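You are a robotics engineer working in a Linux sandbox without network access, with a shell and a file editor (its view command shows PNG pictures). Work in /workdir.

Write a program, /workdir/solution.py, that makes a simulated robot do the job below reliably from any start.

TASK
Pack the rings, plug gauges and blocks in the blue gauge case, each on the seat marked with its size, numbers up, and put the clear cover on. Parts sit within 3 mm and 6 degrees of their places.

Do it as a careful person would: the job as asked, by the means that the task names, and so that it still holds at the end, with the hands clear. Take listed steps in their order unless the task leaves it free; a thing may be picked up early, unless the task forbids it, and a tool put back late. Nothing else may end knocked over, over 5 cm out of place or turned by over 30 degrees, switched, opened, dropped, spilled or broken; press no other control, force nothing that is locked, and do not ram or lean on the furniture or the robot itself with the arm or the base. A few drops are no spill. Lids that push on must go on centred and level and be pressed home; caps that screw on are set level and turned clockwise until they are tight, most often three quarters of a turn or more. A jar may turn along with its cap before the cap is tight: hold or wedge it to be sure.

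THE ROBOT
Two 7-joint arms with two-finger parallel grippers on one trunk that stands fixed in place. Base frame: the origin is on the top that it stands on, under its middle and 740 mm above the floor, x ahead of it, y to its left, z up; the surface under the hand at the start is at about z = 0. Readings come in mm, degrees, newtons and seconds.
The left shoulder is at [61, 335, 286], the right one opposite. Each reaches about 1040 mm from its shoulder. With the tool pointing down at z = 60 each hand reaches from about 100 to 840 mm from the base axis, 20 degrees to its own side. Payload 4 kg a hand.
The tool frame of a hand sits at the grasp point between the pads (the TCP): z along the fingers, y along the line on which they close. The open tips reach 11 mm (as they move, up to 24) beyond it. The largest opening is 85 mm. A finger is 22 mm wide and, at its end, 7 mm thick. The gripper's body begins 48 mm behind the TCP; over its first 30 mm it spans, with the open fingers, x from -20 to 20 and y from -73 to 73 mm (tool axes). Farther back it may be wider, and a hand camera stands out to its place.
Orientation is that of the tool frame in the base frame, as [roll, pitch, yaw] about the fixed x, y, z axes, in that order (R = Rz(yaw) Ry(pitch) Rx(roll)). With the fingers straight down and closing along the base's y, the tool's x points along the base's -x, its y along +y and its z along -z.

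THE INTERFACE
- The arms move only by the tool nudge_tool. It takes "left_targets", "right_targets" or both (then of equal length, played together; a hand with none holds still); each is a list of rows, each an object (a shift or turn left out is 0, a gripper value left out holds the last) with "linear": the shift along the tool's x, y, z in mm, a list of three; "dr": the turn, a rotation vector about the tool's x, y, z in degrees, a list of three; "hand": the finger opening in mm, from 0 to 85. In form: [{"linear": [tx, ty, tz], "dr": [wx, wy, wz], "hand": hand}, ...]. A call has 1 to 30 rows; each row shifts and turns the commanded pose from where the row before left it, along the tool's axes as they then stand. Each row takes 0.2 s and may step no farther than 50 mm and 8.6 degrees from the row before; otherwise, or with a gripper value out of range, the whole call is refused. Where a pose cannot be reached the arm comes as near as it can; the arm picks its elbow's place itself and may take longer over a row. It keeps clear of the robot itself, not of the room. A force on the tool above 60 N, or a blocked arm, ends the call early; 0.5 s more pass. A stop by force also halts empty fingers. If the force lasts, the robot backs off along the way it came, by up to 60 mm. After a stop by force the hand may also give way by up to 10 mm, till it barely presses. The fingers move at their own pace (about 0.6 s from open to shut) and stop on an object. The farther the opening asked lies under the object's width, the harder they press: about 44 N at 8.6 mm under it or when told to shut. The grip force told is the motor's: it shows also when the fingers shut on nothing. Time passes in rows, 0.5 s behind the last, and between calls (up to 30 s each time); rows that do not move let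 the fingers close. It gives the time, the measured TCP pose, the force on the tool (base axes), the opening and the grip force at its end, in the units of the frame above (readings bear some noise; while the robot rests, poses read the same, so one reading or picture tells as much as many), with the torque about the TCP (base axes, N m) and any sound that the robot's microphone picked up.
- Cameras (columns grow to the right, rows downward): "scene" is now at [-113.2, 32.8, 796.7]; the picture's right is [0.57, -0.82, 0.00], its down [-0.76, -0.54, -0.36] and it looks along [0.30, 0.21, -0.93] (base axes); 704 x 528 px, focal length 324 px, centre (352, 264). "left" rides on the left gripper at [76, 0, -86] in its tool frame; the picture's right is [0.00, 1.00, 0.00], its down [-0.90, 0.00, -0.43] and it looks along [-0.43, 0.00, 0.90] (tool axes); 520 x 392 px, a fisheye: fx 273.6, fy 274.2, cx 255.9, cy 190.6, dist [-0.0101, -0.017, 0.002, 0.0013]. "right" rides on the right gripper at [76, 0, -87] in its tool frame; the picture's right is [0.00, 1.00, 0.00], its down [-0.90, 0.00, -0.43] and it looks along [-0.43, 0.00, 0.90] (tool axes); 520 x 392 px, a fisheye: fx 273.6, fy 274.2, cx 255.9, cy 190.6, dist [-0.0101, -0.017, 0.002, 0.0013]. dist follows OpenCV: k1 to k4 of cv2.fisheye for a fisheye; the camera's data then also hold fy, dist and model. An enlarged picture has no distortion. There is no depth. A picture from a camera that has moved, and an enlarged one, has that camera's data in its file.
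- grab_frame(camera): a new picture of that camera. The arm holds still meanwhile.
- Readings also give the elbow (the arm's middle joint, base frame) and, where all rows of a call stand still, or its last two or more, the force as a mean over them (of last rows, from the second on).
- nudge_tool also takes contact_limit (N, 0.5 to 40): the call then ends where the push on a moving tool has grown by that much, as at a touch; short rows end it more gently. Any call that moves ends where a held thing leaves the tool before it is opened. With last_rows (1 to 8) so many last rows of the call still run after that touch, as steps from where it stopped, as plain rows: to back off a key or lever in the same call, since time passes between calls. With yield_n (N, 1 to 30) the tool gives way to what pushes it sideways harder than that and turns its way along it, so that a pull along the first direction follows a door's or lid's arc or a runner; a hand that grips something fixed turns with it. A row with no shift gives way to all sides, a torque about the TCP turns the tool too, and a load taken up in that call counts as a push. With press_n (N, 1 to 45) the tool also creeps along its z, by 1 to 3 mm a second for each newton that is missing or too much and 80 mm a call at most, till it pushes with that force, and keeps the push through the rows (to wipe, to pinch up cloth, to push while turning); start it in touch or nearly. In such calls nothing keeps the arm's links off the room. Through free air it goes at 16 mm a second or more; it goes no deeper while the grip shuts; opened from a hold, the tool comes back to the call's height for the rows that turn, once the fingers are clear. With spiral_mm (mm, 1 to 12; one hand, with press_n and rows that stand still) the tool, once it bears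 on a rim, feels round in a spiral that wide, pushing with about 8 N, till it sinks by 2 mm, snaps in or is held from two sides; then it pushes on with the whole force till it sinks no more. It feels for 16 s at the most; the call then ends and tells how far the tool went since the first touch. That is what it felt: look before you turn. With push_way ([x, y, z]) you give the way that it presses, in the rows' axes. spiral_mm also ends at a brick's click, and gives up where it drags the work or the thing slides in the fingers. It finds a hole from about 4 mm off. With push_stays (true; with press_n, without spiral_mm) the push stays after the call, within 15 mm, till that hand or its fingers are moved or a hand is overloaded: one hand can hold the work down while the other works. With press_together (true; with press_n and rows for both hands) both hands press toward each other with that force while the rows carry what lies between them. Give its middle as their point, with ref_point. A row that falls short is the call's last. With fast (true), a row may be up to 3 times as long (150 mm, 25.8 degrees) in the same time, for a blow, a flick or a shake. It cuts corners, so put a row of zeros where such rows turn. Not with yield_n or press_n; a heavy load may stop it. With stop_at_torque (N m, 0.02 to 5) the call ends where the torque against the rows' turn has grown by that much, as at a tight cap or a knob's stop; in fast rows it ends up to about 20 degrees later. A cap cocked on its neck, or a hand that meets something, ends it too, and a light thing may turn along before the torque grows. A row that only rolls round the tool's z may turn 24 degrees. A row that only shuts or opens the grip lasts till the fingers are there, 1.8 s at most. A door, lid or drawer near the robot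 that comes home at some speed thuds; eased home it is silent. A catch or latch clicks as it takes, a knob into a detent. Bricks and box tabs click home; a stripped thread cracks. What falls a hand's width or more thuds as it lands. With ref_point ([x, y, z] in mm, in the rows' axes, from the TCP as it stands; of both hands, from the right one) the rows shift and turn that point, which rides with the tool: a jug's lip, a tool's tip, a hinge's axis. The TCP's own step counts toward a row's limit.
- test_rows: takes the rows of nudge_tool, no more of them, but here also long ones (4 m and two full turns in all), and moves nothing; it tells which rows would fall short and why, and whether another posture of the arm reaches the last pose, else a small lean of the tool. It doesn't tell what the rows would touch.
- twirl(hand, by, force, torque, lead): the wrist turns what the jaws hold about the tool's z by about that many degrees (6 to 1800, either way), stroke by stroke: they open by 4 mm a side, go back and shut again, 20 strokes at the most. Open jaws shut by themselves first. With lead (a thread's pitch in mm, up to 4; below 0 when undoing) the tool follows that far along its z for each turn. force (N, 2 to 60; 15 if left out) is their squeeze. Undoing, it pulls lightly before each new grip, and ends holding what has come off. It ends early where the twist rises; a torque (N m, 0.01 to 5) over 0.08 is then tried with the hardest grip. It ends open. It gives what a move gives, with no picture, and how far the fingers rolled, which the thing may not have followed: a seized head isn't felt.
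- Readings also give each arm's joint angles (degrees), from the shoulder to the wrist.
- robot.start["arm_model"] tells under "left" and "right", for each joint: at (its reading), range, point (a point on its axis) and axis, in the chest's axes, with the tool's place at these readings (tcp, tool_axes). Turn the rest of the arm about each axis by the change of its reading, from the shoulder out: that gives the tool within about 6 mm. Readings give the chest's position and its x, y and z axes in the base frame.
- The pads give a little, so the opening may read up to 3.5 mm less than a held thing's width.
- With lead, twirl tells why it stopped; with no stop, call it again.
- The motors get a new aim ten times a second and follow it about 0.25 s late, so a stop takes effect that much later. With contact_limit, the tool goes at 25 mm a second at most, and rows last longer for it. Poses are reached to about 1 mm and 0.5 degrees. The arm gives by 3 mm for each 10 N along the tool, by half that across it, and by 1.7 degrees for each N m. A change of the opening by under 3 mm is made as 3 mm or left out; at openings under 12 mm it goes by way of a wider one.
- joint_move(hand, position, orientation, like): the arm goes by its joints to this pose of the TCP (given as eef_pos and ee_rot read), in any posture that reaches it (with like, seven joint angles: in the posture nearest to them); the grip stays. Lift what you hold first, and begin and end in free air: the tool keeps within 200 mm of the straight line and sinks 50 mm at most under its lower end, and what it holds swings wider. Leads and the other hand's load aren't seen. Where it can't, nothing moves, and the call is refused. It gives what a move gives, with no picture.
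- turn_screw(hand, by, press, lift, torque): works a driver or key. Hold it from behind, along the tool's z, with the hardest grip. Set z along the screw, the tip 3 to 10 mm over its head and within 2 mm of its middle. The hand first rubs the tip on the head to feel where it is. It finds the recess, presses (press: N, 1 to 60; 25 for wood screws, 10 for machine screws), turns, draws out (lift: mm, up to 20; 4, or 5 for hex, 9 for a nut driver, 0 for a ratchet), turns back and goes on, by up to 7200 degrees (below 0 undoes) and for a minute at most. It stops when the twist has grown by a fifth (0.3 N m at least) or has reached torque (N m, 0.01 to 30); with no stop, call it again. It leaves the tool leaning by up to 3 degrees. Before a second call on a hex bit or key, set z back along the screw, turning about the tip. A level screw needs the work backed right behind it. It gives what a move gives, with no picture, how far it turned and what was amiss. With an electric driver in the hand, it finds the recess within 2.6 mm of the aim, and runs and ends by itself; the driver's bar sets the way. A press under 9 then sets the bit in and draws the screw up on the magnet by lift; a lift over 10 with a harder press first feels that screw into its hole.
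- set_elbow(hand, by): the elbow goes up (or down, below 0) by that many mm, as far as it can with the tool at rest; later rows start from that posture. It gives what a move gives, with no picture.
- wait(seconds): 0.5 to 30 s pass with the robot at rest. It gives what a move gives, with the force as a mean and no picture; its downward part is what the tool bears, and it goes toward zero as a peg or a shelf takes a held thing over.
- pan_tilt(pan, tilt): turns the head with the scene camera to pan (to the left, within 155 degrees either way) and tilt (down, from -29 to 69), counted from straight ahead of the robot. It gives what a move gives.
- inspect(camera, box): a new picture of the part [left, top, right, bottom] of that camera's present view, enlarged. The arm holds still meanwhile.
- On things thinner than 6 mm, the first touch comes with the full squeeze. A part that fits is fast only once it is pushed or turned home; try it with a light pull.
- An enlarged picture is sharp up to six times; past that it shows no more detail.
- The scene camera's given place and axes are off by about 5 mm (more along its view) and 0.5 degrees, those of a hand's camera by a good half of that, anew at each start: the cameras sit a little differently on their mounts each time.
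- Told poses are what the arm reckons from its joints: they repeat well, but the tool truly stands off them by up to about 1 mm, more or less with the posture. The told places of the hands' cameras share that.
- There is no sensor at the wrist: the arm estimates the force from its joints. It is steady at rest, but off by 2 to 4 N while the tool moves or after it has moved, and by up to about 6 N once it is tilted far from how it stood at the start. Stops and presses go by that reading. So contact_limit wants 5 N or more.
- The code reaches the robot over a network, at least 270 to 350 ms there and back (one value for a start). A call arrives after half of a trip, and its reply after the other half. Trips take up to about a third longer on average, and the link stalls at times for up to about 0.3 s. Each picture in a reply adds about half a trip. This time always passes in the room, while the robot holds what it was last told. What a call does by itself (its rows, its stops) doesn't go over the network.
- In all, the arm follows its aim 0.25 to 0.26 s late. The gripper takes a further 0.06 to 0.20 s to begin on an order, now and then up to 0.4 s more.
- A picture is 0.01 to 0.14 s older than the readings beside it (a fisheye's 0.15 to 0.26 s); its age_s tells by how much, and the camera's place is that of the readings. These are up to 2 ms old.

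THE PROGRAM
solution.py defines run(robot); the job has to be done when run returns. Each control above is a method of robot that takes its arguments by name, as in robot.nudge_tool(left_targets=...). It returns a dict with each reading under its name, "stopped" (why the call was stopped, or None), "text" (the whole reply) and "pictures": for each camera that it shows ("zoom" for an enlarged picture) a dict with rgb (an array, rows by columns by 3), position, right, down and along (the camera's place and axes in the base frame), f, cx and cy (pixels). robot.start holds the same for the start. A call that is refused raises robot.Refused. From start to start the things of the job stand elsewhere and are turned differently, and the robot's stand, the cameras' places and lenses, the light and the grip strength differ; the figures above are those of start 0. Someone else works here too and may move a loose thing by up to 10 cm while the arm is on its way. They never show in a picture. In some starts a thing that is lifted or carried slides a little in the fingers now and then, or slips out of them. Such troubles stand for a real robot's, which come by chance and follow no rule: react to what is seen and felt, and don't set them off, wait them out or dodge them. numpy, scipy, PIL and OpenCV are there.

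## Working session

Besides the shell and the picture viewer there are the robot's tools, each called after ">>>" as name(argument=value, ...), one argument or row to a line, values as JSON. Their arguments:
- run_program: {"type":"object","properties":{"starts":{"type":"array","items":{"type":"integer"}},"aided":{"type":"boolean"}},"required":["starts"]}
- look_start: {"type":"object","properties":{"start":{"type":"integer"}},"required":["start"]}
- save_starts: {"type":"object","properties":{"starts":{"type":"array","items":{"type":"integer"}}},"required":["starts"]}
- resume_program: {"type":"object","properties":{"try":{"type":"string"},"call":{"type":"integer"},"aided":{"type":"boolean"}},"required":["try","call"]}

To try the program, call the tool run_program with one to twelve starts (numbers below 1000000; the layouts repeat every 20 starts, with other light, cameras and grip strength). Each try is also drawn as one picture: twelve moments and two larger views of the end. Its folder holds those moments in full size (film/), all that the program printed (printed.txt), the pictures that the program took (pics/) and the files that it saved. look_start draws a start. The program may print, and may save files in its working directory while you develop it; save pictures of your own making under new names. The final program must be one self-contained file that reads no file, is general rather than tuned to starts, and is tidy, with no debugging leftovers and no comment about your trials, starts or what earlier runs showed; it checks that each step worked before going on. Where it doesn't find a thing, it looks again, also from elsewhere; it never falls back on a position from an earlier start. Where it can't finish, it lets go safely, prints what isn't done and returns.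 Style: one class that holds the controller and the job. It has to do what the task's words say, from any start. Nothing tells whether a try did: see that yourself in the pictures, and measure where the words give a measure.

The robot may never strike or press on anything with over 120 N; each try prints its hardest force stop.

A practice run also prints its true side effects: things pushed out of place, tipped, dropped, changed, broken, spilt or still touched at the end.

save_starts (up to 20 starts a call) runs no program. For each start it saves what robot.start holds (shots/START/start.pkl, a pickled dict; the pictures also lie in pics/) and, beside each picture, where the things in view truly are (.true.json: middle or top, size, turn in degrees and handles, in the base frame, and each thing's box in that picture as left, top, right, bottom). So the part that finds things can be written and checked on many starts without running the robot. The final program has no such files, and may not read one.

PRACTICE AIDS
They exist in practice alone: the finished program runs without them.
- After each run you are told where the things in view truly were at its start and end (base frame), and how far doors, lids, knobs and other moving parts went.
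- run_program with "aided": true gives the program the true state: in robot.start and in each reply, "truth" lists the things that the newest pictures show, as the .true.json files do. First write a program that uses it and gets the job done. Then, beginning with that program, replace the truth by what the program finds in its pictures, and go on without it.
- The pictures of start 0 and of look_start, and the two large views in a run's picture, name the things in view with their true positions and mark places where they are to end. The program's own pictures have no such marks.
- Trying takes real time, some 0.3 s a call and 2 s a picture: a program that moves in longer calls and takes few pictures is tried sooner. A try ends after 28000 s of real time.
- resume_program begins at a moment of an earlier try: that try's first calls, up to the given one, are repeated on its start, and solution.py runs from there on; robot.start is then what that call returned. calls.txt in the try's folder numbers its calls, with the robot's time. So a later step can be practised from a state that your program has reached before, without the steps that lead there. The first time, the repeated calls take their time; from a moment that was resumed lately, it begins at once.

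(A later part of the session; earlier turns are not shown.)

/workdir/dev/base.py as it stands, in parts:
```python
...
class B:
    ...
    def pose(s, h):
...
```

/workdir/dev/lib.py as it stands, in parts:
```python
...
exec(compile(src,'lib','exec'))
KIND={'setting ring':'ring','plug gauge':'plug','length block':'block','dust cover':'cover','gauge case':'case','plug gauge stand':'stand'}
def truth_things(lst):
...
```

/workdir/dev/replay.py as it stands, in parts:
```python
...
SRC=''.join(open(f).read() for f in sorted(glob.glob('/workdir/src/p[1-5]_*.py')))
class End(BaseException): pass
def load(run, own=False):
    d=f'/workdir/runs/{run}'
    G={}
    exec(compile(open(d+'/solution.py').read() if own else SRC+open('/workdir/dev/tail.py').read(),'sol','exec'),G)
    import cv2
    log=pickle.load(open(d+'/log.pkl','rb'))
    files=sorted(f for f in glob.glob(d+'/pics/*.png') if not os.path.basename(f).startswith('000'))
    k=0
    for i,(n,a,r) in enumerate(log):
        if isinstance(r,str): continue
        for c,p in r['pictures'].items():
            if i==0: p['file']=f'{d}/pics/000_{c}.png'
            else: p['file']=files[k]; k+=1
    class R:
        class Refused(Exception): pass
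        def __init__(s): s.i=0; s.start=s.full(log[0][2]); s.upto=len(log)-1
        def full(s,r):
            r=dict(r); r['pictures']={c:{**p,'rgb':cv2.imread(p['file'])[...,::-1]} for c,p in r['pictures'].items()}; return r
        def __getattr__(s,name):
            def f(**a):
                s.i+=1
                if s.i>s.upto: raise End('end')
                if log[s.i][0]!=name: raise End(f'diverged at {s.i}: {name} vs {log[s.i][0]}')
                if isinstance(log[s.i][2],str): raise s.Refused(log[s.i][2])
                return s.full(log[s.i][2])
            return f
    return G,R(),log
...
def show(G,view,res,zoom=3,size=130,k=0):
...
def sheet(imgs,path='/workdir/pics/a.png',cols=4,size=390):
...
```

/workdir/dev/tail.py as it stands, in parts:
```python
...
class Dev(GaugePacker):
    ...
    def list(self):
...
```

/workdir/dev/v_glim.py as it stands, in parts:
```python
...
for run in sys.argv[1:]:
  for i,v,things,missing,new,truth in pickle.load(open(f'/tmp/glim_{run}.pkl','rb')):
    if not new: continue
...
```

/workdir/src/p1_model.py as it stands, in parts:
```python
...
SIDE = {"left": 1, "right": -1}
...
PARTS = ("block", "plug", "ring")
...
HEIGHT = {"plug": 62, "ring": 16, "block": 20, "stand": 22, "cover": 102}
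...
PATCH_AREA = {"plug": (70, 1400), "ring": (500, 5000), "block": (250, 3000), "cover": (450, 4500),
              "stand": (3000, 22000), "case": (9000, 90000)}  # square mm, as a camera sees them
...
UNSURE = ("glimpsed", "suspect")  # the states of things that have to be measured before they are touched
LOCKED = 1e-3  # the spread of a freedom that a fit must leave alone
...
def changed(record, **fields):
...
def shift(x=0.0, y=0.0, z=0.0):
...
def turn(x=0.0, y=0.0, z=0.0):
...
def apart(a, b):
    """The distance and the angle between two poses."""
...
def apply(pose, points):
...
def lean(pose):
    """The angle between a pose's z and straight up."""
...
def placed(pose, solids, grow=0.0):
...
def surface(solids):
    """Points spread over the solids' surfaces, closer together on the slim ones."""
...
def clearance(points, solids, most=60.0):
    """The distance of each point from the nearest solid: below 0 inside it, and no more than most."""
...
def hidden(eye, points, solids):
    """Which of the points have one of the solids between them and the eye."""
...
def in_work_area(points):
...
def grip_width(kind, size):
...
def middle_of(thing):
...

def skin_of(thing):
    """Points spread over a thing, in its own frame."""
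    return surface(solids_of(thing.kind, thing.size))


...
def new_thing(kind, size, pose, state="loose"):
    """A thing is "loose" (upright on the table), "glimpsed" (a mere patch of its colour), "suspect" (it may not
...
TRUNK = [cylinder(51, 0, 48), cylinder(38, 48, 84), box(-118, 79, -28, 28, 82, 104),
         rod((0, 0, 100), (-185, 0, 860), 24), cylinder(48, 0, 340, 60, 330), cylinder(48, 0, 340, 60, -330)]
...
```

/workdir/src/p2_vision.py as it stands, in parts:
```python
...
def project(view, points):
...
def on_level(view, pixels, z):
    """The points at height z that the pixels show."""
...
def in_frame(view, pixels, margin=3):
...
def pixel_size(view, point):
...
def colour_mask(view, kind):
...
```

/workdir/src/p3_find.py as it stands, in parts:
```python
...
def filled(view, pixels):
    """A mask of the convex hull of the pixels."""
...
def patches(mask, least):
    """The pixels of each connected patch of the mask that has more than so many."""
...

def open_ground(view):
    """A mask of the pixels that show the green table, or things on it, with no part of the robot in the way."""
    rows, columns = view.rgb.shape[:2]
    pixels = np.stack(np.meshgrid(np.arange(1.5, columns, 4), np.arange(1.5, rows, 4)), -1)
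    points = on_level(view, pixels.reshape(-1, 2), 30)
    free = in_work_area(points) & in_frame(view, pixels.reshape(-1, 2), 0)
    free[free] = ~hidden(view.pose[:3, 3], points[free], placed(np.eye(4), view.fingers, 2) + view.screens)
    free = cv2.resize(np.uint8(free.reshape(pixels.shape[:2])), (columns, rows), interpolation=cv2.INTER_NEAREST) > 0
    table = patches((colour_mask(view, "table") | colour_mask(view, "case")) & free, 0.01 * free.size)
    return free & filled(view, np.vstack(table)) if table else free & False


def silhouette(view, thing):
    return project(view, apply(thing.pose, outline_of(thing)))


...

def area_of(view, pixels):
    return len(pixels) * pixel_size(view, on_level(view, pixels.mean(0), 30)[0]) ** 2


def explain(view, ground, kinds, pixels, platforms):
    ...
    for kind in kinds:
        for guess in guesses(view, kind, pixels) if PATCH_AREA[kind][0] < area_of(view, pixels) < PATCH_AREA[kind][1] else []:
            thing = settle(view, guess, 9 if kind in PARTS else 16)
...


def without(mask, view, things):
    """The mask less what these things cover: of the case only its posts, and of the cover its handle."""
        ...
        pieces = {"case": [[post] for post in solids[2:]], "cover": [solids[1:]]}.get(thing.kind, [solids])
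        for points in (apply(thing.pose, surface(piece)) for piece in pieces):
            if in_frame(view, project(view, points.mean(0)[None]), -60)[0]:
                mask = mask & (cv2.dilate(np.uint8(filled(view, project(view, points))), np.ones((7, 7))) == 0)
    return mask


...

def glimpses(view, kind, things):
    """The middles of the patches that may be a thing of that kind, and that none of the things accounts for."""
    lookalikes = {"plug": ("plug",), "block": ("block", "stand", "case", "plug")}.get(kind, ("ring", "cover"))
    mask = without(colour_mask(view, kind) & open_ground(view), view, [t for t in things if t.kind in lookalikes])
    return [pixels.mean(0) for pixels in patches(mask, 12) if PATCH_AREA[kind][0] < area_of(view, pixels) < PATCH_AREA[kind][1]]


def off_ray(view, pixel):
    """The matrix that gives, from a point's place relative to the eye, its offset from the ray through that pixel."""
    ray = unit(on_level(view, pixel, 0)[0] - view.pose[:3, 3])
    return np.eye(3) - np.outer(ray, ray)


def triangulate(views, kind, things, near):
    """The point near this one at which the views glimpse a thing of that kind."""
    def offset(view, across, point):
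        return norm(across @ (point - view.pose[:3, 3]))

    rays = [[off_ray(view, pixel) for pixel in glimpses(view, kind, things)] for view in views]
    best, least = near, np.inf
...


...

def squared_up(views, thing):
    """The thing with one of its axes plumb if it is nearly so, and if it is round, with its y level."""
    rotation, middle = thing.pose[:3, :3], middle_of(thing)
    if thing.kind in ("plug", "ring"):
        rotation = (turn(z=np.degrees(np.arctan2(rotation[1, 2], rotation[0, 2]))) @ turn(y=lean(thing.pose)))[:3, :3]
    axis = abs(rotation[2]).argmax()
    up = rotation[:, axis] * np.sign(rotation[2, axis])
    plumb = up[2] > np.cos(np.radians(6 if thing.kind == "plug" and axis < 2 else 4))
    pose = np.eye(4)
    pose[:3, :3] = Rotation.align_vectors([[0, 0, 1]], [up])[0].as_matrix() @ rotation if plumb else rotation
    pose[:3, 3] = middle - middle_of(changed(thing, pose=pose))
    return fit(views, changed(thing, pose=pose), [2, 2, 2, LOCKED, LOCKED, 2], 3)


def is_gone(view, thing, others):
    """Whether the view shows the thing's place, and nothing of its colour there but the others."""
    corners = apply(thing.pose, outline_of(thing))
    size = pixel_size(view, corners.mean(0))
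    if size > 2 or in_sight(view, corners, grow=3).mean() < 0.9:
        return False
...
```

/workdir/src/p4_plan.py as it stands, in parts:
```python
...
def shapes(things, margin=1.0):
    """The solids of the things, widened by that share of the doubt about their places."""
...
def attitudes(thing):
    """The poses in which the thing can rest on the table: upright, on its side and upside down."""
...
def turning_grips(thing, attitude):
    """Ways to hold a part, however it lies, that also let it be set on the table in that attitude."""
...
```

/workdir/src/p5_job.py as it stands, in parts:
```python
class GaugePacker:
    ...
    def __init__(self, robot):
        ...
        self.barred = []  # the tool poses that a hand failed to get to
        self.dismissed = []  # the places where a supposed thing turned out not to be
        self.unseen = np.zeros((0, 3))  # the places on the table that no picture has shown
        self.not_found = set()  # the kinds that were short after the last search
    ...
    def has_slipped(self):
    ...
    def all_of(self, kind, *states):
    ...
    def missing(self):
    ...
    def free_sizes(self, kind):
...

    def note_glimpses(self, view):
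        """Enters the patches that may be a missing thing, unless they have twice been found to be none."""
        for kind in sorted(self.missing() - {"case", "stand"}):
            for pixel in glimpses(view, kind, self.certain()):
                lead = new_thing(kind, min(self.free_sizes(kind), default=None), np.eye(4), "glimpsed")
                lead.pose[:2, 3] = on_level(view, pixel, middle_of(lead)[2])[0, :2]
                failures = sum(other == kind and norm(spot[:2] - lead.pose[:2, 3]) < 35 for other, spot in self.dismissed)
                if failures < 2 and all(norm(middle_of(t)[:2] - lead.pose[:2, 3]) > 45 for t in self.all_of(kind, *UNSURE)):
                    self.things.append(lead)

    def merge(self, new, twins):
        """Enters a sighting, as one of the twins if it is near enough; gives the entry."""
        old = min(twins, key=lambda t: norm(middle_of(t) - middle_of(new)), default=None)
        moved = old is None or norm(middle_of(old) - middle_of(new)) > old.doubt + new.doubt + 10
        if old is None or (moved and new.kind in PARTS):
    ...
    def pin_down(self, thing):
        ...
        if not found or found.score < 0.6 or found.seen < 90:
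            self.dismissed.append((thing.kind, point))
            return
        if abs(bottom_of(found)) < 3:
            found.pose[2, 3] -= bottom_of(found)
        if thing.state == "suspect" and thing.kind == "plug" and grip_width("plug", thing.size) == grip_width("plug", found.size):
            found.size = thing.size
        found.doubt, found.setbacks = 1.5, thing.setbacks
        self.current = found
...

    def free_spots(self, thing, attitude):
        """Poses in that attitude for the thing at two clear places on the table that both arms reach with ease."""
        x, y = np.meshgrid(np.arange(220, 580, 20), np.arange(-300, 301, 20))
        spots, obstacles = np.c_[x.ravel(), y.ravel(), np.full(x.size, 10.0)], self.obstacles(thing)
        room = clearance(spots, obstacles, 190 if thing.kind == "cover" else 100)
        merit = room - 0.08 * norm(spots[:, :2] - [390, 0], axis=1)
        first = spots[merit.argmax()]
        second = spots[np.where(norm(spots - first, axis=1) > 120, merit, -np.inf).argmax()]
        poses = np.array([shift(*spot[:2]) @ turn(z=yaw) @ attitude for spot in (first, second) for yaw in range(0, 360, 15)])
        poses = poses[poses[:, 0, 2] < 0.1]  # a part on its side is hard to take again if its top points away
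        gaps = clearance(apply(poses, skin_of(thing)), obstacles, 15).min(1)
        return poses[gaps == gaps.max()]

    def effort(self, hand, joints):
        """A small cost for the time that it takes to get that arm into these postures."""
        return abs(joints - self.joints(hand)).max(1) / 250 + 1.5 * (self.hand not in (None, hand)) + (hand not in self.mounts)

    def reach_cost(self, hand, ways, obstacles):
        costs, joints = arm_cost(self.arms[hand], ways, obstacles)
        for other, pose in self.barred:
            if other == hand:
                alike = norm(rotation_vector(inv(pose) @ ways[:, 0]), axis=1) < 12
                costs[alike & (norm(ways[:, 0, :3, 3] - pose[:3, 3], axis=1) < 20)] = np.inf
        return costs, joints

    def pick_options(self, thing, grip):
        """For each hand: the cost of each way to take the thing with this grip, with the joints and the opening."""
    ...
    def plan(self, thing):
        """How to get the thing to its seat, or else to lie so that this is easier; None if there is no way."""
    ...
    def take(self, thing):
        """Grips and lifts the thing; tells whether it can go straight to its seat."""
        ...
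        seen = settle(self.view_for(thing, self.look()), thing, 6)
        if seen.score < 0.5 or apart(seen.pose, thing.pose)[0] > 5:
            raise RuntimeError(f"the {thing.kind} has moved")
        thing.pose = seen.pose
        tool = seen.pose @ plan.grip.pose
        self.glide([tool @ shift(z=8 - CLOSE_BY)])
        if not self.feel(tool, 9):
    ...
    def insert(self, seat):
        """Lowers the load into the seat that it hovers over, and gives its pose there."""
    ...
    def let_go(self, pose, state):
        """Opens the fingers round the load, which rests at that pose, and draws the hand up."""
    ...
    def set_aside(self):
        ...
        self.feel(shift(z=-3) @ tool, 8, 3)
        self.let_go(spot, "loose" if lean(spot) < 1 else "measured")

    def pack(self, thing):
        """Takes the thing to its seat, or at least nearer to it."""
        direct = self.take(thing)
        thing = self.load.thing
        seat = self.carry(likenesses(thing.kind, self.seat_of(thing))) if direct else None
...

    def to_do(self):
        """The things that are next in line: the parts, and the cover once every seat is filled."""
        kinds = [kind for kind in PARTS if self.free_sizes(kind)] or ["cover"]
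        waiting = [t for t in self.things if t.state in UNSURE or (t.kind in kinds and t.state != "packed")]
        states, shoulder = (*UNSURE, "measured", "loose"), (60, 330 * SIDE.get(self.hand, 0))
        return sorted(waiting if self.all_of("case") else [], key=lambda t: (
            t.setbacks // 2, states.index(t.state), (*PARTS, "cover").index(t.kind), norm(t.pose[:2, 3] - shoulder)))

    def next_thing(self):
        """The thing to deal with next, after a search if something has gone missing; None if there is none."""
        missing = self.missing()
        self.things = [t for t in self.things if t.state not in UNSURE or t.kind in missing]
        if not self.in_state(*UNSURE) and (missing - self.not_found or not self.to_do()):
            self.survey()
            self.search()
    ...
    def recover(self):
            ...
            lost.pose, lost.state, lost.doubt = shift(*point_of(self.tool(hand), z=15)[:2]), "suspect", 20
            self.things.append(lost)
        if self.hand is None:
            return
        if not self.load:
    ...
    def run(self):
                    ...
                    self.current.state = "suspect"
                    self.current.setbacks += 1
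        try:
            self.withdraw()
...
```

View /workdir/pics/a.png

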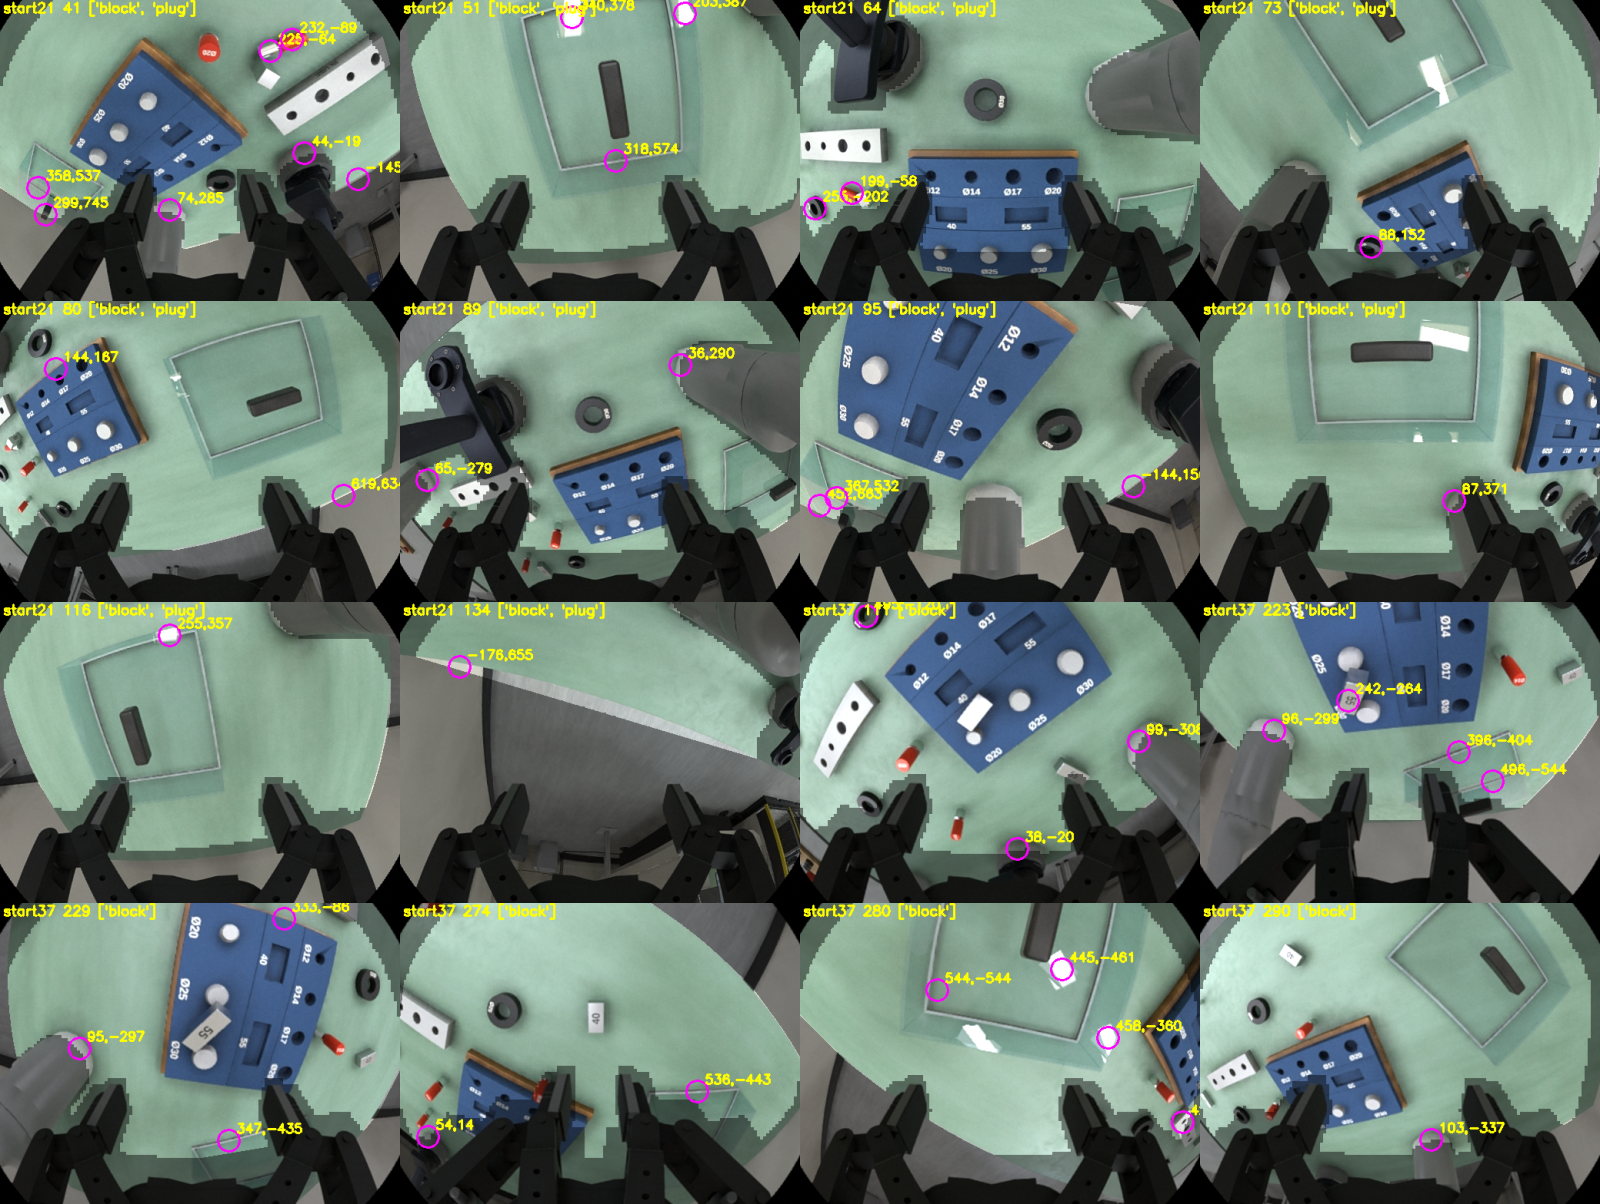

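```bash
cd /workdir && grep -E "^\[(7[0-3][0-9]) " runs/017_start23/dev.txt | cut -c1-190 | head -30; grep -E "^\[(46[0-9]|47[0-2]|60[0-9]|61[0-9]|62[0-2]) " runs/017_start26/dev.txt | cut -c1-190 | head -24; cd dev && python3 pic.py 017_start23:726 017_start23:723 017_start26:470 017_start26:608 017_start26:611 017_start26:614
```

```text
[705 1176s]   lies s0.05 n254 lean 23 bottom 7.6
[705 1176s]   PINNED dismissed; ca(336,251) st(230,-14) co(311,593) ri30!(500,-20,28 lean90)
[705 1176s] == PIN ring 30 suspect [500. -28.  28.]
[714 1192s]   lies s0.81 n270 lean 90 bottom -1.5
[717 1197s]   fit ink ring 0.77
[717 1197s]   number True lean 90
[717 1197s]   PINNED ring 30 measured s0.81 n270 [507. -20.  28.] TRUE-EST [-0.2, -1.4, -1.0] tilt 90 (est 90.0)
[717 1197s] == ring 30 measured [507. -20.  28.]
[722 1203s]   fit follow ring s0.79 n90 labels 0 moved [0.0, 0.3, 1.3] r[0.7, 0.0, 0.0]
[724 1203s] lined up ring 30 right tilt 45>45 w56 to 0 cost 4.4 direct False [507.1 -19.6  28. ] TRUE-EST [-0.2, -1.4, -1.0] tilt 90 (est 90.0) [-29.  46. -38. 104. -29.  41. -67.]
[726 1206s]   fit take ring s0.46 n90 labels 0 moved [-0.0, -0.1, 1.9] r[-3.3, 0.0, -0.0]
[726 1206s] SETBACK the ring has moved
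[729 1210s] recovered ca(336,251) st(230,-14) co(311,593) ri30!(507,-20,28 lean90)
[729 1210s] == PIN ring 30 suspect [507. -28.  28.]
[739 1231s]   lies s0.80 n270 lean 90 bottom -1.1
[460 689s] recovered ca(286,198) st(182,-67) ri25(274,-143) co(322,508) pl17!(259,154,45 lean90) ri30!(371,49) ri30(361,-37)
[460 689s] == ring 30 loose [361. -37.   0.]
[465 694s]   fit follow ring s0.92 n90 labels 0 moved [0.0, 0.0, -0.0] r[-0.0, -0.0, -0.0]
[466 694s]   fit ink ring 0.73
[468 694s] lined up ring 30 left tilt 15>15 w56 to 0 cost 0.6 direct True [360.  -36.7   0. ] TRUE-EST [-1.0, 0.7, 0.0] tilt 0 (est 0.0) [ 37.  49. -26.  64.  16.  86. -16.]
[470 698s]   fit take ring s0.00 n90 labels 0 moved [-0.0, -0.0, -0.0] r[-0.0, 0.0, 0.0]
[470 698s] SETBACK the ring has moved
[600 898s]   held s0.67 n17 w49.0 d [-0.  -0.3  0. ] [0. 0. 0.] TRUE-EST [-0.8, -0.2, 0.8] tilt 0 (est 0.5)
[600 898s]   fit locate_case case s0.92 n48 labels 3 moved [0.1, 0.4, -0.0] r[-0.0, -0.0, 0.0]
[602 902s]   inserted; foot-seat [-0.  -0.1 -0.2] seat shift [-1.1  1.3  0. ] F [0.5, -0.9, 2.8]
[605 906s]   fit shows_seated ring s0.80 n90 labels 0 moved [-0.1, 0.1, -0.1] r[0.0, -0.0, -0.3]
[605 906s]   done ring 25 TRUE-EST [-0.9, -0.8, 0.0] tilt 0 (est 0.0)
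[605 906s] == PIN plug 17 suspect [208. 158.  45.]
[614 919s]   lies s0.76 n270 lean 90 bottom 35.9
[614 919s]   PINNED plug 17 measured s0.76 n270 [258. 154.  44.] TRUE-EST [-1.4, -1.2, 0.6] tilt 90 (est 90.0)
[614 919s] == plug 17 measured [258. 154.  44.]
[614 919s]   NO PLAN plug 1.5
[617 926s]   fit follow plug s0.79 n90 labels 0 moved [0.0, -0.6, 0.7] r[-0.7, -0.0, -0.0]
[617 926s]   NO PLAN plug 1.5
[620 933s]   fit follow plug s0.89 n90 labels 0 moved [-0.0, -0.1, -0.0] r[0.0, 0.0, -0.0]
[620 933s]   NO PLAN plug 1.5
[620 933s] SETBACK no arm can take the plug where it is
[622 936s] recovered ca(286,201) st(181,-65) co(322,508) pl17!(258,154,44 lean90)
[622 936s] == PIN plug 17 suspect [208. 157.  44.]
```

View /workdir/pics/a.png

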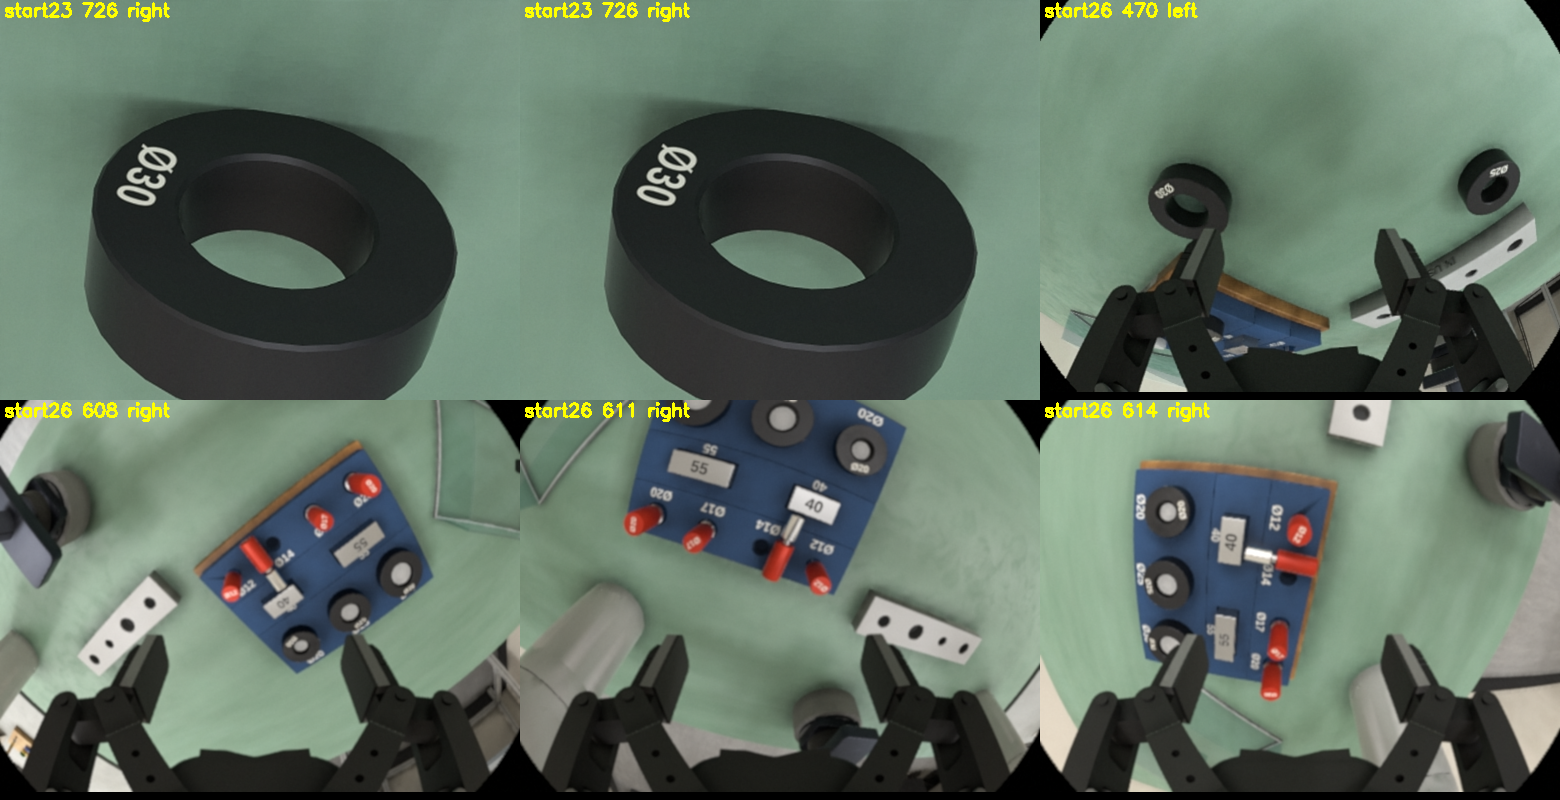

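```bash
cd /workdir && ls runs/017_start23/pics | head -5; ls runs/017_start23/pics/*.png | wc -l; python3 - <<'EOF'
import pickle,glob,os
for run in ('017_start23','017_start26'):
    log=pickle.load(open(f'/workdir/runs/{run}/log.pkl','rb'))
    names=[(i,c) for i,(n,a,r) in enumerate(log) if not isinstance(r,str) for c in r['pictures']]
    files=sorted(os.path.basename(f) for f in glob.glob(f'/workdir/runs/{run}/pics/*.png'))
    print(len(names),len(files),files[-3:])
    for (i,c),f in zip(names[3:],files[3:]):
        if c not in f: print(i,c,f); break
    print([x for x in names if 715<x[0]<730])
EOF
ls runs/017_start23/pics/*.png | xargs -n1 basename | sed -n '18,32p' | tr '\n' ' '
```

```text
000_left.json
000_left.png
000_right.json
000_right.png
000_scene.json
252
252 252 ['993_left.png', '996_left.png', '999_left.png']
86 zoom 1005_left.png
[(717, 'zoom'), (722, 'right'), (726, 'right'), (729, 'right')]
227 227 ['943_left.png', '946_left.png', '951_left.png']
[(717, 'right'), (721, 'right'), (728, 'right')]
058_left.png 062_left.png 066_left.png 069_zoom.png 076_left.png 080_left.png 089_left.png 093_left.png 099_left.png 1002_left.png 1005_left.png 104_left.png 105_zoom.png 110_left.png 119_left.png 
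```

```bash
cd /workdir && sed -i "s|files=sorted(f for f in glob.glob(d+'/pics/\*.png') if not os.path.basename(f).startswith('000'))|files=sorted((f for f in glob.glob(d+'/pics/*.png') if not os.path.basename(f).startswith('000')),key=lambda f:int(os.path.basename(f).split('_')[0]))|" dev/replay.py && cat > /tmp/e.py <<'EOF'
import sys; sys.path.insert(0,'/workdir/dev')
from replay import *
import numpy as np,cv2,pickle
os.chdir('/tmp'); G,r,log=load('017_start23',True); r.upto=727
fits=[]; fit0=G['fit']
def fit(views,thing,*a,**k):
    out=fit0(views,thing,*a,**k)
    if r.i>=720: fits.append((r.i,views,thing,out))
    return out
G['fit']=fit
Dev=G['KLASS']; rec=[]
old=Dev.note_glimpses
def ng(self,view):
    before=list(self.things); old(self,view)
    new=[t for t in self.things if not G['among'](t,before)]
    if self.missing()-{'case','stand'}:
        rec.append((r.i,G['changed'](view,tones={}),[G['changed'](t,marks=None) for t in before],sorted(self.missing()),[(t.kind,t.pose[:3,3].copy()) for t in new],self.truth))
Dev.note_glimpses=ng
job=Dev(r)
try: job.run()
except (End,ValueError) as e: print(e)
pickle.dump(rec,open('/tmp/glim_017_start23.pkl','wb'))
sel=[f for f in fits if f[3].kind=='ring'][-3:]
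pickle.dump(sel,open('/tmp/rim.pkl','wb'))
sheet([show(G,f[1][0],f[3],2,260) for f in sel],size=500)
EOF
(python3 dev/t_glim.py 017_start29 410 2>&1 | tail -1) & python3 /tmp/e.py | tail -1; wait
```

```text
017_start29 28
end
```

View /workdir/pics/a.png

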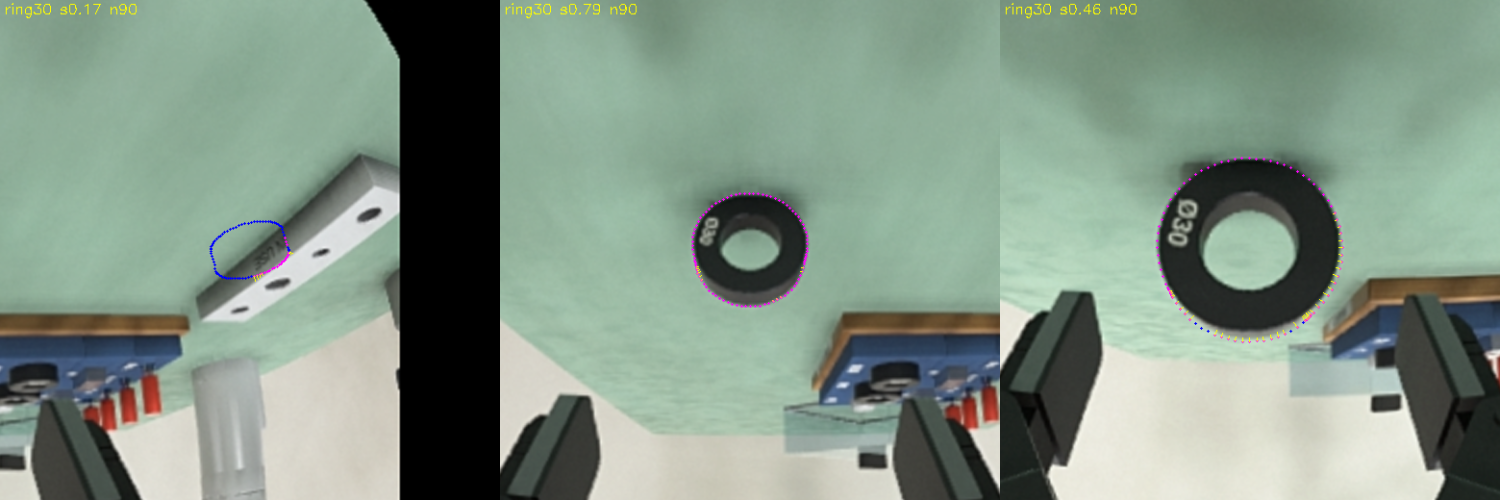

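```bash
cd /workdir && python3 - <<'EOF'
import re
p='src/p3_find.py'; s=open(p).read()
old=s[s.index('def open_ground(view):'):s.index('def silhouette(view, thing):')]
new='''def open_ground(view):
    """A mask of the pixels that show the green table, or things on it, with no part of the robot in the way."""
    rows, columns = view.rgb.shape[:2]
    pixels = np.stack(np.meshgrid(np.arange(1.5, columns, 4), np.arange(1.5, rows, 4)), -1)
    points = on_level(view, pixels.reshape(-1, 2), 30)
    free = in_work_area(points) & in_frame(view, pixels.reshape(-1, 2), 0)
    free[free] = ~hidden(view.pose[:3, 3], points[free], placed(np.eye(4), view.fingers, 2) + view.screens)
    free = cv2.resize(np.uint8(free.reshape(pixels.shape[:2])), (columns, rows), interpolation=cv2.INTER_NEAREST) > 0
    table = patches(backdrop(view) & free, 0.01 * free.size)
    return free & filled(view, np.vstack(table)) if table else free & False


'''
s=s.replace(old,'''def backdrop(view):
    return colour_mask(view, "table") | colour_mask(view, "case")


'''+new)
old=s[s.index('def glimpses(view, kind, things):'):s.index('def off_ray(view, pixel):')]
new='''def glimpses(view, kind, things):
    """The patches that may be a thing of that kind, and that none of the things accounts for."""
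    lookalikes = {"plug": ("plug",), "block": (*PARTS, "stand", "case")}.get(kind, ("ring", "cover"))
    mask = without(colour_mask(view, kind) & open_ground(view), view, [t for t in things if t.kind in lookalikes])
    return [pixels for pixels in patches(mask, 12) if has_area_of(kind, view, pixels)]


def stands_out(view, pixels):
    """Whether the patch is as stout as a part, and mostly has the table or the case round it."""
    size = pixel_size(view, on_level(view, pixels.mean(0), 30)[0])
    width, length = np.sort(cv2.minAreaRect(np.float32(pixels))[1]) + 1
    reach = cv2.distanceTransform(np.uint8(~filled(view, pixels)), cv2.DIST_L2, 3)
    border = (reach > 2) & (reach < 5)
    stout = width * size > 10 and length * size < 105 and len(pixels) > 0.42 * width * length
    return size < 2 and stout and backdrop(view)[border].mean() > 0.6


'''
s=s.replace(old,new)
s=s.replace('''def area_of(view, pixels):
    return len(pixels) * pixel_size(view, on_level(view, pixels.mean(0), 30)[0]) ** 2
''','''def has_area_of(kind, view, pixels):
    least, most = PATCH_AREA[kind]
    return least < len(pixels) * pixel_size(view, on_level(view, pixels.mean(0), 30)[0]) ** 2 < most
''')
s=s.replace('''if PATCH_AREA[kind][0] < area_of(view, pixels) < PATCH_AREA[kind][1] else []:''','''if has_area_of(kind, view, pixels) else []:''')
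s=s.replace('''rays = [[off_ray(view, pixel) for pixel in glimpses(view, kind, things)] for view in views]''','''rays = [[off_ray(view, pixels.mean(0)) for pixels in glimpses(view, kind, things)] for view in views]''')
open(p,'w').write(s)
EOF
cat > dev/t_lead.py <<'EOF'
import sys; sys.path.insert(0,'/workdir/dev')
from replay import *
import numpy as np, cv2, pickle
G={}; exec(SRC,G); globals().update({k:v for k,v in G.items() if not k.startswith('__')})
N={"ring": "setting ring", "plug": "plug gauge", "block": "length block", "cover": "dust cover"}
imgs=[]; tally={}
for run in sys.argv[1:]:
  for i,v,things,missing,new,truth in pickle.load(open(f'/tmp/glim_{run}.pkl','rb')):
    certain=[t for t in things if t.state in('loose','measured','packed')]
    for kind in missing:
        if kind not in N: continue
        for px in glimpses(v,kind,certain):
            c=px.mean(0)
            real=any(t['name']==N[kind] and norm(project(v,np.array([t['centre']],float))[0]-c)*pixel_size(v,np.array(t['centre']))<22 for t in truth)
            glare=shapes([t for t in certain if t.kind=='cover' and kind=='block'],0)
            ok=bool(stands_out(v,px)) and not hidden(v.pose[:3,3],on_level(v,c,0),placed(np.eye(4),TRUNK+glare,10))[0]
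            tally[kind,real,ok]=tally.get((kind,real,ok),0)+1
            if real!=ok:
                M=np.array([[2,0,130-2*c[0]],[0,2,130-2*c[1]]]); im=np.clip(v.rgb,0,255).astype(np.uint8).copy()
                cv2.polylines(im,[cv2.convexHull(np.int32(px))],True,(255,0,255),1)
                im=cv2.warpAffine(im,M,(260,260)); cv2.putText(im,f'{run[9:]} {i} {kind} {"MISSED" if real else "false"}',(4,16),0,0.5,(255,255,0),2); imgs.append(im)
print(sorted(tally.items())); sheet(imgs[::1+len(imgs)//33],cols=8,size=200)
EOF
python3 dev/t_lead.py 017_start21 017_start37 017_start23 017_start29
```

```text
[(('block', False, False), 140), (('block', False, True), 5), (('block', True, False), 2), (('block', True, True), 40), (('plug', True, False), 7), (('plug', True, True), 23), (('ring', False, False), 56), (('ring', True, True), 31)]
```

View /workdir/pics/a.png

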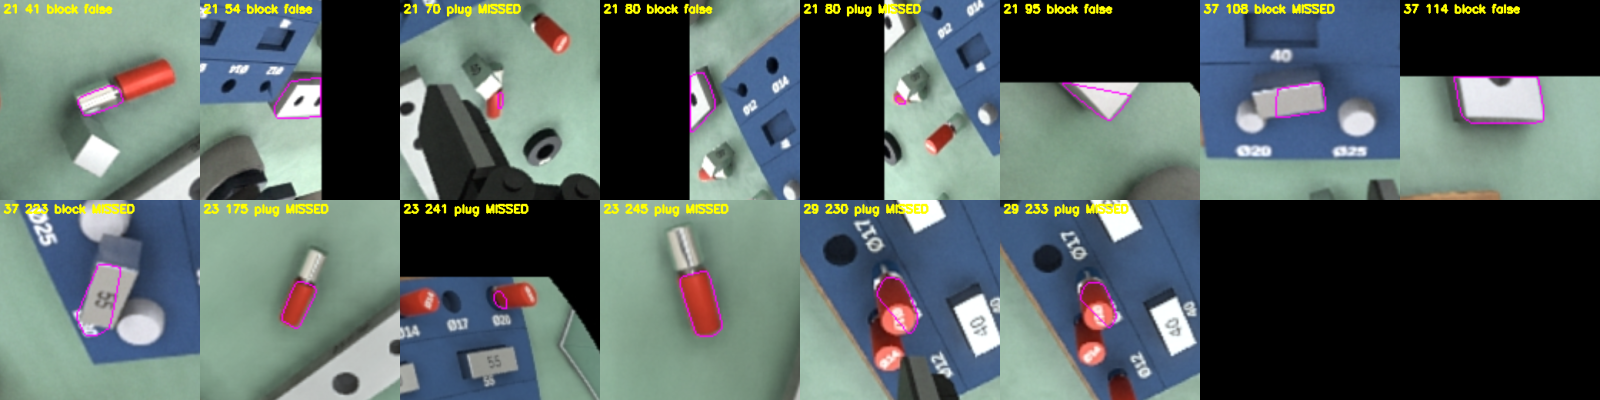

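```bash
cd /workdir && python3 - <<'EOF'
p='src/p3_find.py'; s=open(p).read()
def rep(a,b):
    global s
    assert s.count(a)==1,(s.count(a),a)
    s=s.replace(a,b)
rep("border = (reach > 2) & (reach < 5)","border = (reach > 3) & (reach < 7)")
rep("backdrop(view)[border].mean() > 0.6","backdrop(view)[border].mean() > 0.45")
rep('''        for points in (apply(thing.pose, surface(piece)) for piece in pieces):
            if in_frame(view, project(view, points.mean(0)[None]), -60)[0]:
                mask = mask & (cv2.dilate(np.uint8(filled(view, project(view, points))), np.ones((7, 7))) == 0)
''','''        for pixels in (project(view, apply(thing.pose, surface(piece))) for piece in pieces):
            if in_frame(view, pixels, -5).any():
                mask = mask & (cv2.dilate(np.uint8(filled(view, pixels)), np.ones((7, 7))) == 0)
''')
old=s[s.index('def squared_up(views, thing):'):s.index('def is_gone(view')]
rep(old,'''def squared_up(views, thing):
    """The thing with one of its axes plumb if it matches about as well so, and if it is round, with its y level."""
    def turned_to(rotation):
        pose = np.eye(4)
        pose[:3, :3] = rotation
        pose[:3, 3] = middle_of(thing) - middle_of(changed(thing, pose=pose))
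        return fit(views, changed(thing, pose=pose), [2, 2, 2, LOCKED, LOCKED, 2], 3)

    axes = thing.pose[:3, :3]
    if thing.kind in ("plug", "ring"):
        axes = (turn(z=np.degrees(np.arctan2(axes[1, 2], axes[0, 2]))) @ turn(y=lean(thing.pose)))[:3, :3]
    up = max([*axes.T, *-axes.T], key=lambda axis: axis[2])
    slant = np.degrees(np.arccos(min(up[2], 1)))
    free, plumb = turned_to(axes), turned_to(Rotation.align_vectors([[0, 0, 1]], [up])[0].as_matrix() @ axes)
    lies = thing.kind == "plug" and lean(thing.pose) > 45
    return plumb if slant < 4 or (slant < 14 and plumb.score > free.score - (0.12 if lies else 0.03)) else free


''')
open(p,'w').write(s)

p='src/p5_job.py'; s=open(p).read()
rep('''        self.dismissed = []  # the places where a supposed thing turned out not to be
''','''        self.dismissed = []  # the supposed things that turned out not to be there
        self.mishap = np.array([350.0, 0.0])  # where something last went wrong
''')
old=s[s.index('    def note_glimpses(self, view):'):s.index('    def merge(self')]
rep(old,'''    def note_glimpses(self, view):
        """Enters the patches that may be a missing thing, unless they have twice been found to be none."""
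        for kind in sorted(self.missing() - {"case", "stand"}):
            glaring = placed(np.eye(4), TRUNK + shapes(self.all_of("cover") if kind == "block" else [], 0), 10)
            for pixels in glimpses(view, kind, self.certain()):
                lead = new_thing(kind, min(self.free_sizes(kind), default=None), np.eye(4), "glimpsed")
                lead.pose[:2, 3] = on_level(view, pixels.mean(0), middle_of(lead)[2])[0, :2]
                is_new = all(distance_across(t, lead) > 45 for t in self.all_of(kind, *UNSURE))
                failures = sum(t.kind == kind and distance_across(t, lead) < 35 for t in self.dismissed)
                if is_new and failures < 2 and (kind == "plug" or stands_out(view, pixels)):
                    if not hidden(view.pose[:3, 3], on_level(view, pixels.mean(0), 0), glaring)[0]:
                        self.things.append(lead)

''')
rep('''            self.dismissed.append((thing.kind, point))
''','''            self.dismissed.append(thing)
''')
rep('''        if thing.state == "suspect" and thing.kind == "plug" and grip_width("plug", thing.size) == grip_width("plug", found.size):
            found.size = thing.size
''','')
old=s[s.index('    def free_spots(self'):s.index('    def effort(self')]
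rep(old,'''    def free_spots(self, thing, attitude):
        """Poses in that attitude for the thing at two clear places on the table that both arms reach with ease."""
        x, y = np.meshgrid(np.arange(220, 580, 20), np.arange(-300, 301, 20))
        spots, obstacles = np.c_[x.ravel(), y.ravel(), np.full(x.size, 10.0)], self.obstacles(thing)
        room = clearance(spots, obstacles, 190 if thing.kind == "cover" else 100)
        merit = room - 0.08 * norm(spots[:, :2] - [390, 0], axis=1)
        first = spots[merit.argmax()]
        second = spots[np.where(norm(spots - first, axis=1) > 120, merit, -np.inf).argmax()]
        poses = np.array([shift(*spot[:2]) @ turn(z=yaw) @ attitude for spot in (first, second) for yaw in range(0, 360, 15)])
        gaps = clearance(apply(poses, skin_of(thing)), obstacles, 15).min(1)
        poses = poses[gaps == gaps.max()]
        return poses if lean(attitude) < 1 else self.handiest(thing, poses)

    def handiest(self, thing, poses):
        """Those of the poses from which the thing is easiest to take again and turn further toward upright."""
        lying = changed(thing, pose=poses[0])
        better = [attitude for attitude in attitudes(thing) if lean(attitude) < lean(poses[0]) - 45][-1]
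        costs = np.full(len(poses), np.inf)
        for grip in turning_grips(lying, better)[:8]:
            alike = poses @ inv(poses[0]) @ grip.poses[0]
            for total, _, _ in self.pick_options(thing, changed(grip, poses=alike)).values():
                costs = np.minimum(costs, grip.cost + total)
        return poses[costs <= costs.min() + 3]

''')
rep('''        if seen.score < 0.5 or apart(seen.pose, thing.pose)[0] > 5:
            raise RuntimeError(f"the {thing.kind} has moved")
        thing.pose = seen.pose
        tool = seen.pose @ plan.grip.pose
''','''        if seen.score < (0.3 if thing.state == "measured" else 0.5) or apart(seen.pose, thing.pose)[0] > 5:
            raise RuntimeError(f"the {thing.kind} has moved")
        if seen.score > 0.5:
            thing.pose = seen.pose
        tool = thing.pose @ plan.grip.pose
''')
rep('''        self.let_go(spot, "loose" if lean(spot) < 1 else "measured")
''','''        self.let_go(spot, "loose" if lean(spot) < 1 else "measured" if thing.kind == "block" else "suspect")
''')
rep('''        """Takes the thing to its seat, or at least nearer to it."""
        direct = self.take(thing)
''','''        """Takes the thing to its seat, or at least makes that easier."""
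        neighbour = self.hindrance(thing)
        if neighbour:
            self.current, neighbour.state = neighbour, "measured"
        direct = self.take(self.current) and not neighbour
''')
rep('''    def pack(self, thing):''','''    def hindrance(self, thing):
        """The part next to a thing that no hand has been able to get at, or None."""
        points = apply(thing.pose, skin_of(thing))
        parts = [t for t in self.certain() if t.kind in PARTS and t is not thing and thing.kind in PARTS]
        gaps = [clearance(points, shapes([t], 0)).min() - 0.3 * HEIGHT[t.kind] + 20 * t.setbacks for t in parts]
        if thing.setbacks and min(gaps, default=np.inf) < 35 and self.plan(thing) is None:
            return parts[np.argmin(gaps)]
        return None

    def pack(self, thing):''')
old=s[s.index('    def to_do(self):'):s.index('    def next_thing(self):')]
rep(old,'''    def to_do(self):
        """The things that are next in line: the parts, and the cover once every seat is filled."""
        def rank(thing):
            if thing.state in UNSURE:
                return thing.setbacks // 4, 0, 0, norm(middle_of(thing)[:2] - self.mishap)
            shoulder = (60, 330 * SIDE.get(self.hand, 0))
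            stage = 1 if thing.state == "measured" else 2
            return thing.setbacks // 4, stage, (*PARTS, "cover").index(thing.kind), norm(thing.pose[:2, 3] - shoulder)

        kinds = [kind for kind in PARTS if self.free_sizes(kind)] or ["cover"]
        waiting = [t for t in self.things if t.state in UNSURE or (t.kind in kinds and t.state != "packed")]
        return sorted(waiting if self.all_of("case") else [], key=rank)

''')
rep('''            self.things.append(lost)
''','''            self.things.append(lost)
            self.mishap = lost.pose[:2, 3]
''')
rep('''                    self.current.setbacks += 1
''','''                    self.current.setbacks += not self.has_slipped()
                    self.mishap = middle_of(self.current)[:2]
''')
open(p,'w').write(s)

p='src/p1_model.py'; s=open(p).read()
rep('''def skin_of(thing):''','''def distance_across(a, b):
    """How far apart two things are, seen from above."""
    return norm((middle_of(a) - middle_of(b))[:2])


def skin_of(thing):''')
open(p,'w').write(s)
EOF
dev/build.sh; cat dev/t_rescue.py; sed -i 's/ok=bool(stands_out(v,px))/ok=bool(kind=="plug" or stands_out(v,px))/' dev/t_lead.py; python3 dev/t_lead.py 017_start21 017_start37 017_start23 017_start29
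```

```text
2100 solution.py
import sys; from samples import *; from lib import *
class Fake:
    Refused=ValueError
    def __init__(s,n): s.start=pickle.load(open(f'/workdir/shots/{n}/start.pkl','rb'))
    def test_rows(s,**k): return {'text':'every row is in reach'}
rng=np.random.default_rng(0)
for s in samples(sys.argv[1]):
    if not s['views'] or s['kind'] not in sys.argv[2].split(','): continue
    kind=s['kind']
    things=[t for t in s['things'] if not hasattr(t,'junk')]
    for t in things: t.state='packed' if t.packed else 'loose'; t.doubt=min(t.doubt,2)
    g=GaugePacker(Fake(0)); g.things=things; g.mounts={h:np.eye(4) for h in HANDS}
    f=f"/tmp/odd_{s['id']}.pkl"
    try: t=pickle.load(open(f,'rb'))
    except OSError:
        for v in s['views']: v.rgb=v.rgb.astype(np.float32)
        true=np.array(s['true']['centre']); near=np.r_[true[:2]+rng.normal(0,8,2),25 if kind!='cover' else 100]
        m=triangulate(s['views'][::2],kind,things,near)
        views=[g.view_for(Record(kind=kind),v) for v in s['views'][::2]]
        t=however_it_lies(views,kind,{'plug':(None,20),'ring':(20,25,30),'block':(40,55),'cover':(None,)}[kind],m,[TABLE]+shapes(things,0))
        if abs(bottom_of(t))<3: t.pose[2,3]-=bottom_of(t)
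        if kind in('ring','block'): t.pose=min(turnovers(t),key=lambda p:abs(lean(p)-s['true']['tilt']))
        t.doubt=1.5; pickle.dump(t,open(f,'wb'))
    g.things.append(t); out=[]; t0=time.time(); head=f"{s['id']} {kind}{s['size']} s{t.score:.2f} lean {lean(t.pose):.0f}/{s['true']['tilt']} z{bottom_of(t):.0f}"
    for _ in range(4):
        p=g.plan(t)
        if p is None: out.append('NONE'); break
        out.append(f"{p.hand[0]} {180-lean(p.pose@p.grip.pose):.0f}>{180-lean(p.goal@p.grip.pose):.0f} w{p.grip.width}+{p.opening-p.grip.width} g{p.grip.cost:.1f} c{p.cost:.1f} ->{'seat' if p.direct else round(lean(p.goal))}")
        t.pose=p.goal; t.state='loose' if lean(p.goal)<1 else 'measured'
        if p.direct or lean(p.goal)<1: break
    print(head,'|',' | '.join(out),f'{time.time()-t0:.0f}s',flush=True)
[(('block', False, False), 137), (('block', False, True), 1), (('block', True, True), 42), (('plug', True, True), 29), (('ring', False, False), 53), (('ring', False, True), 3), (('ring', True, True), 30)]
```

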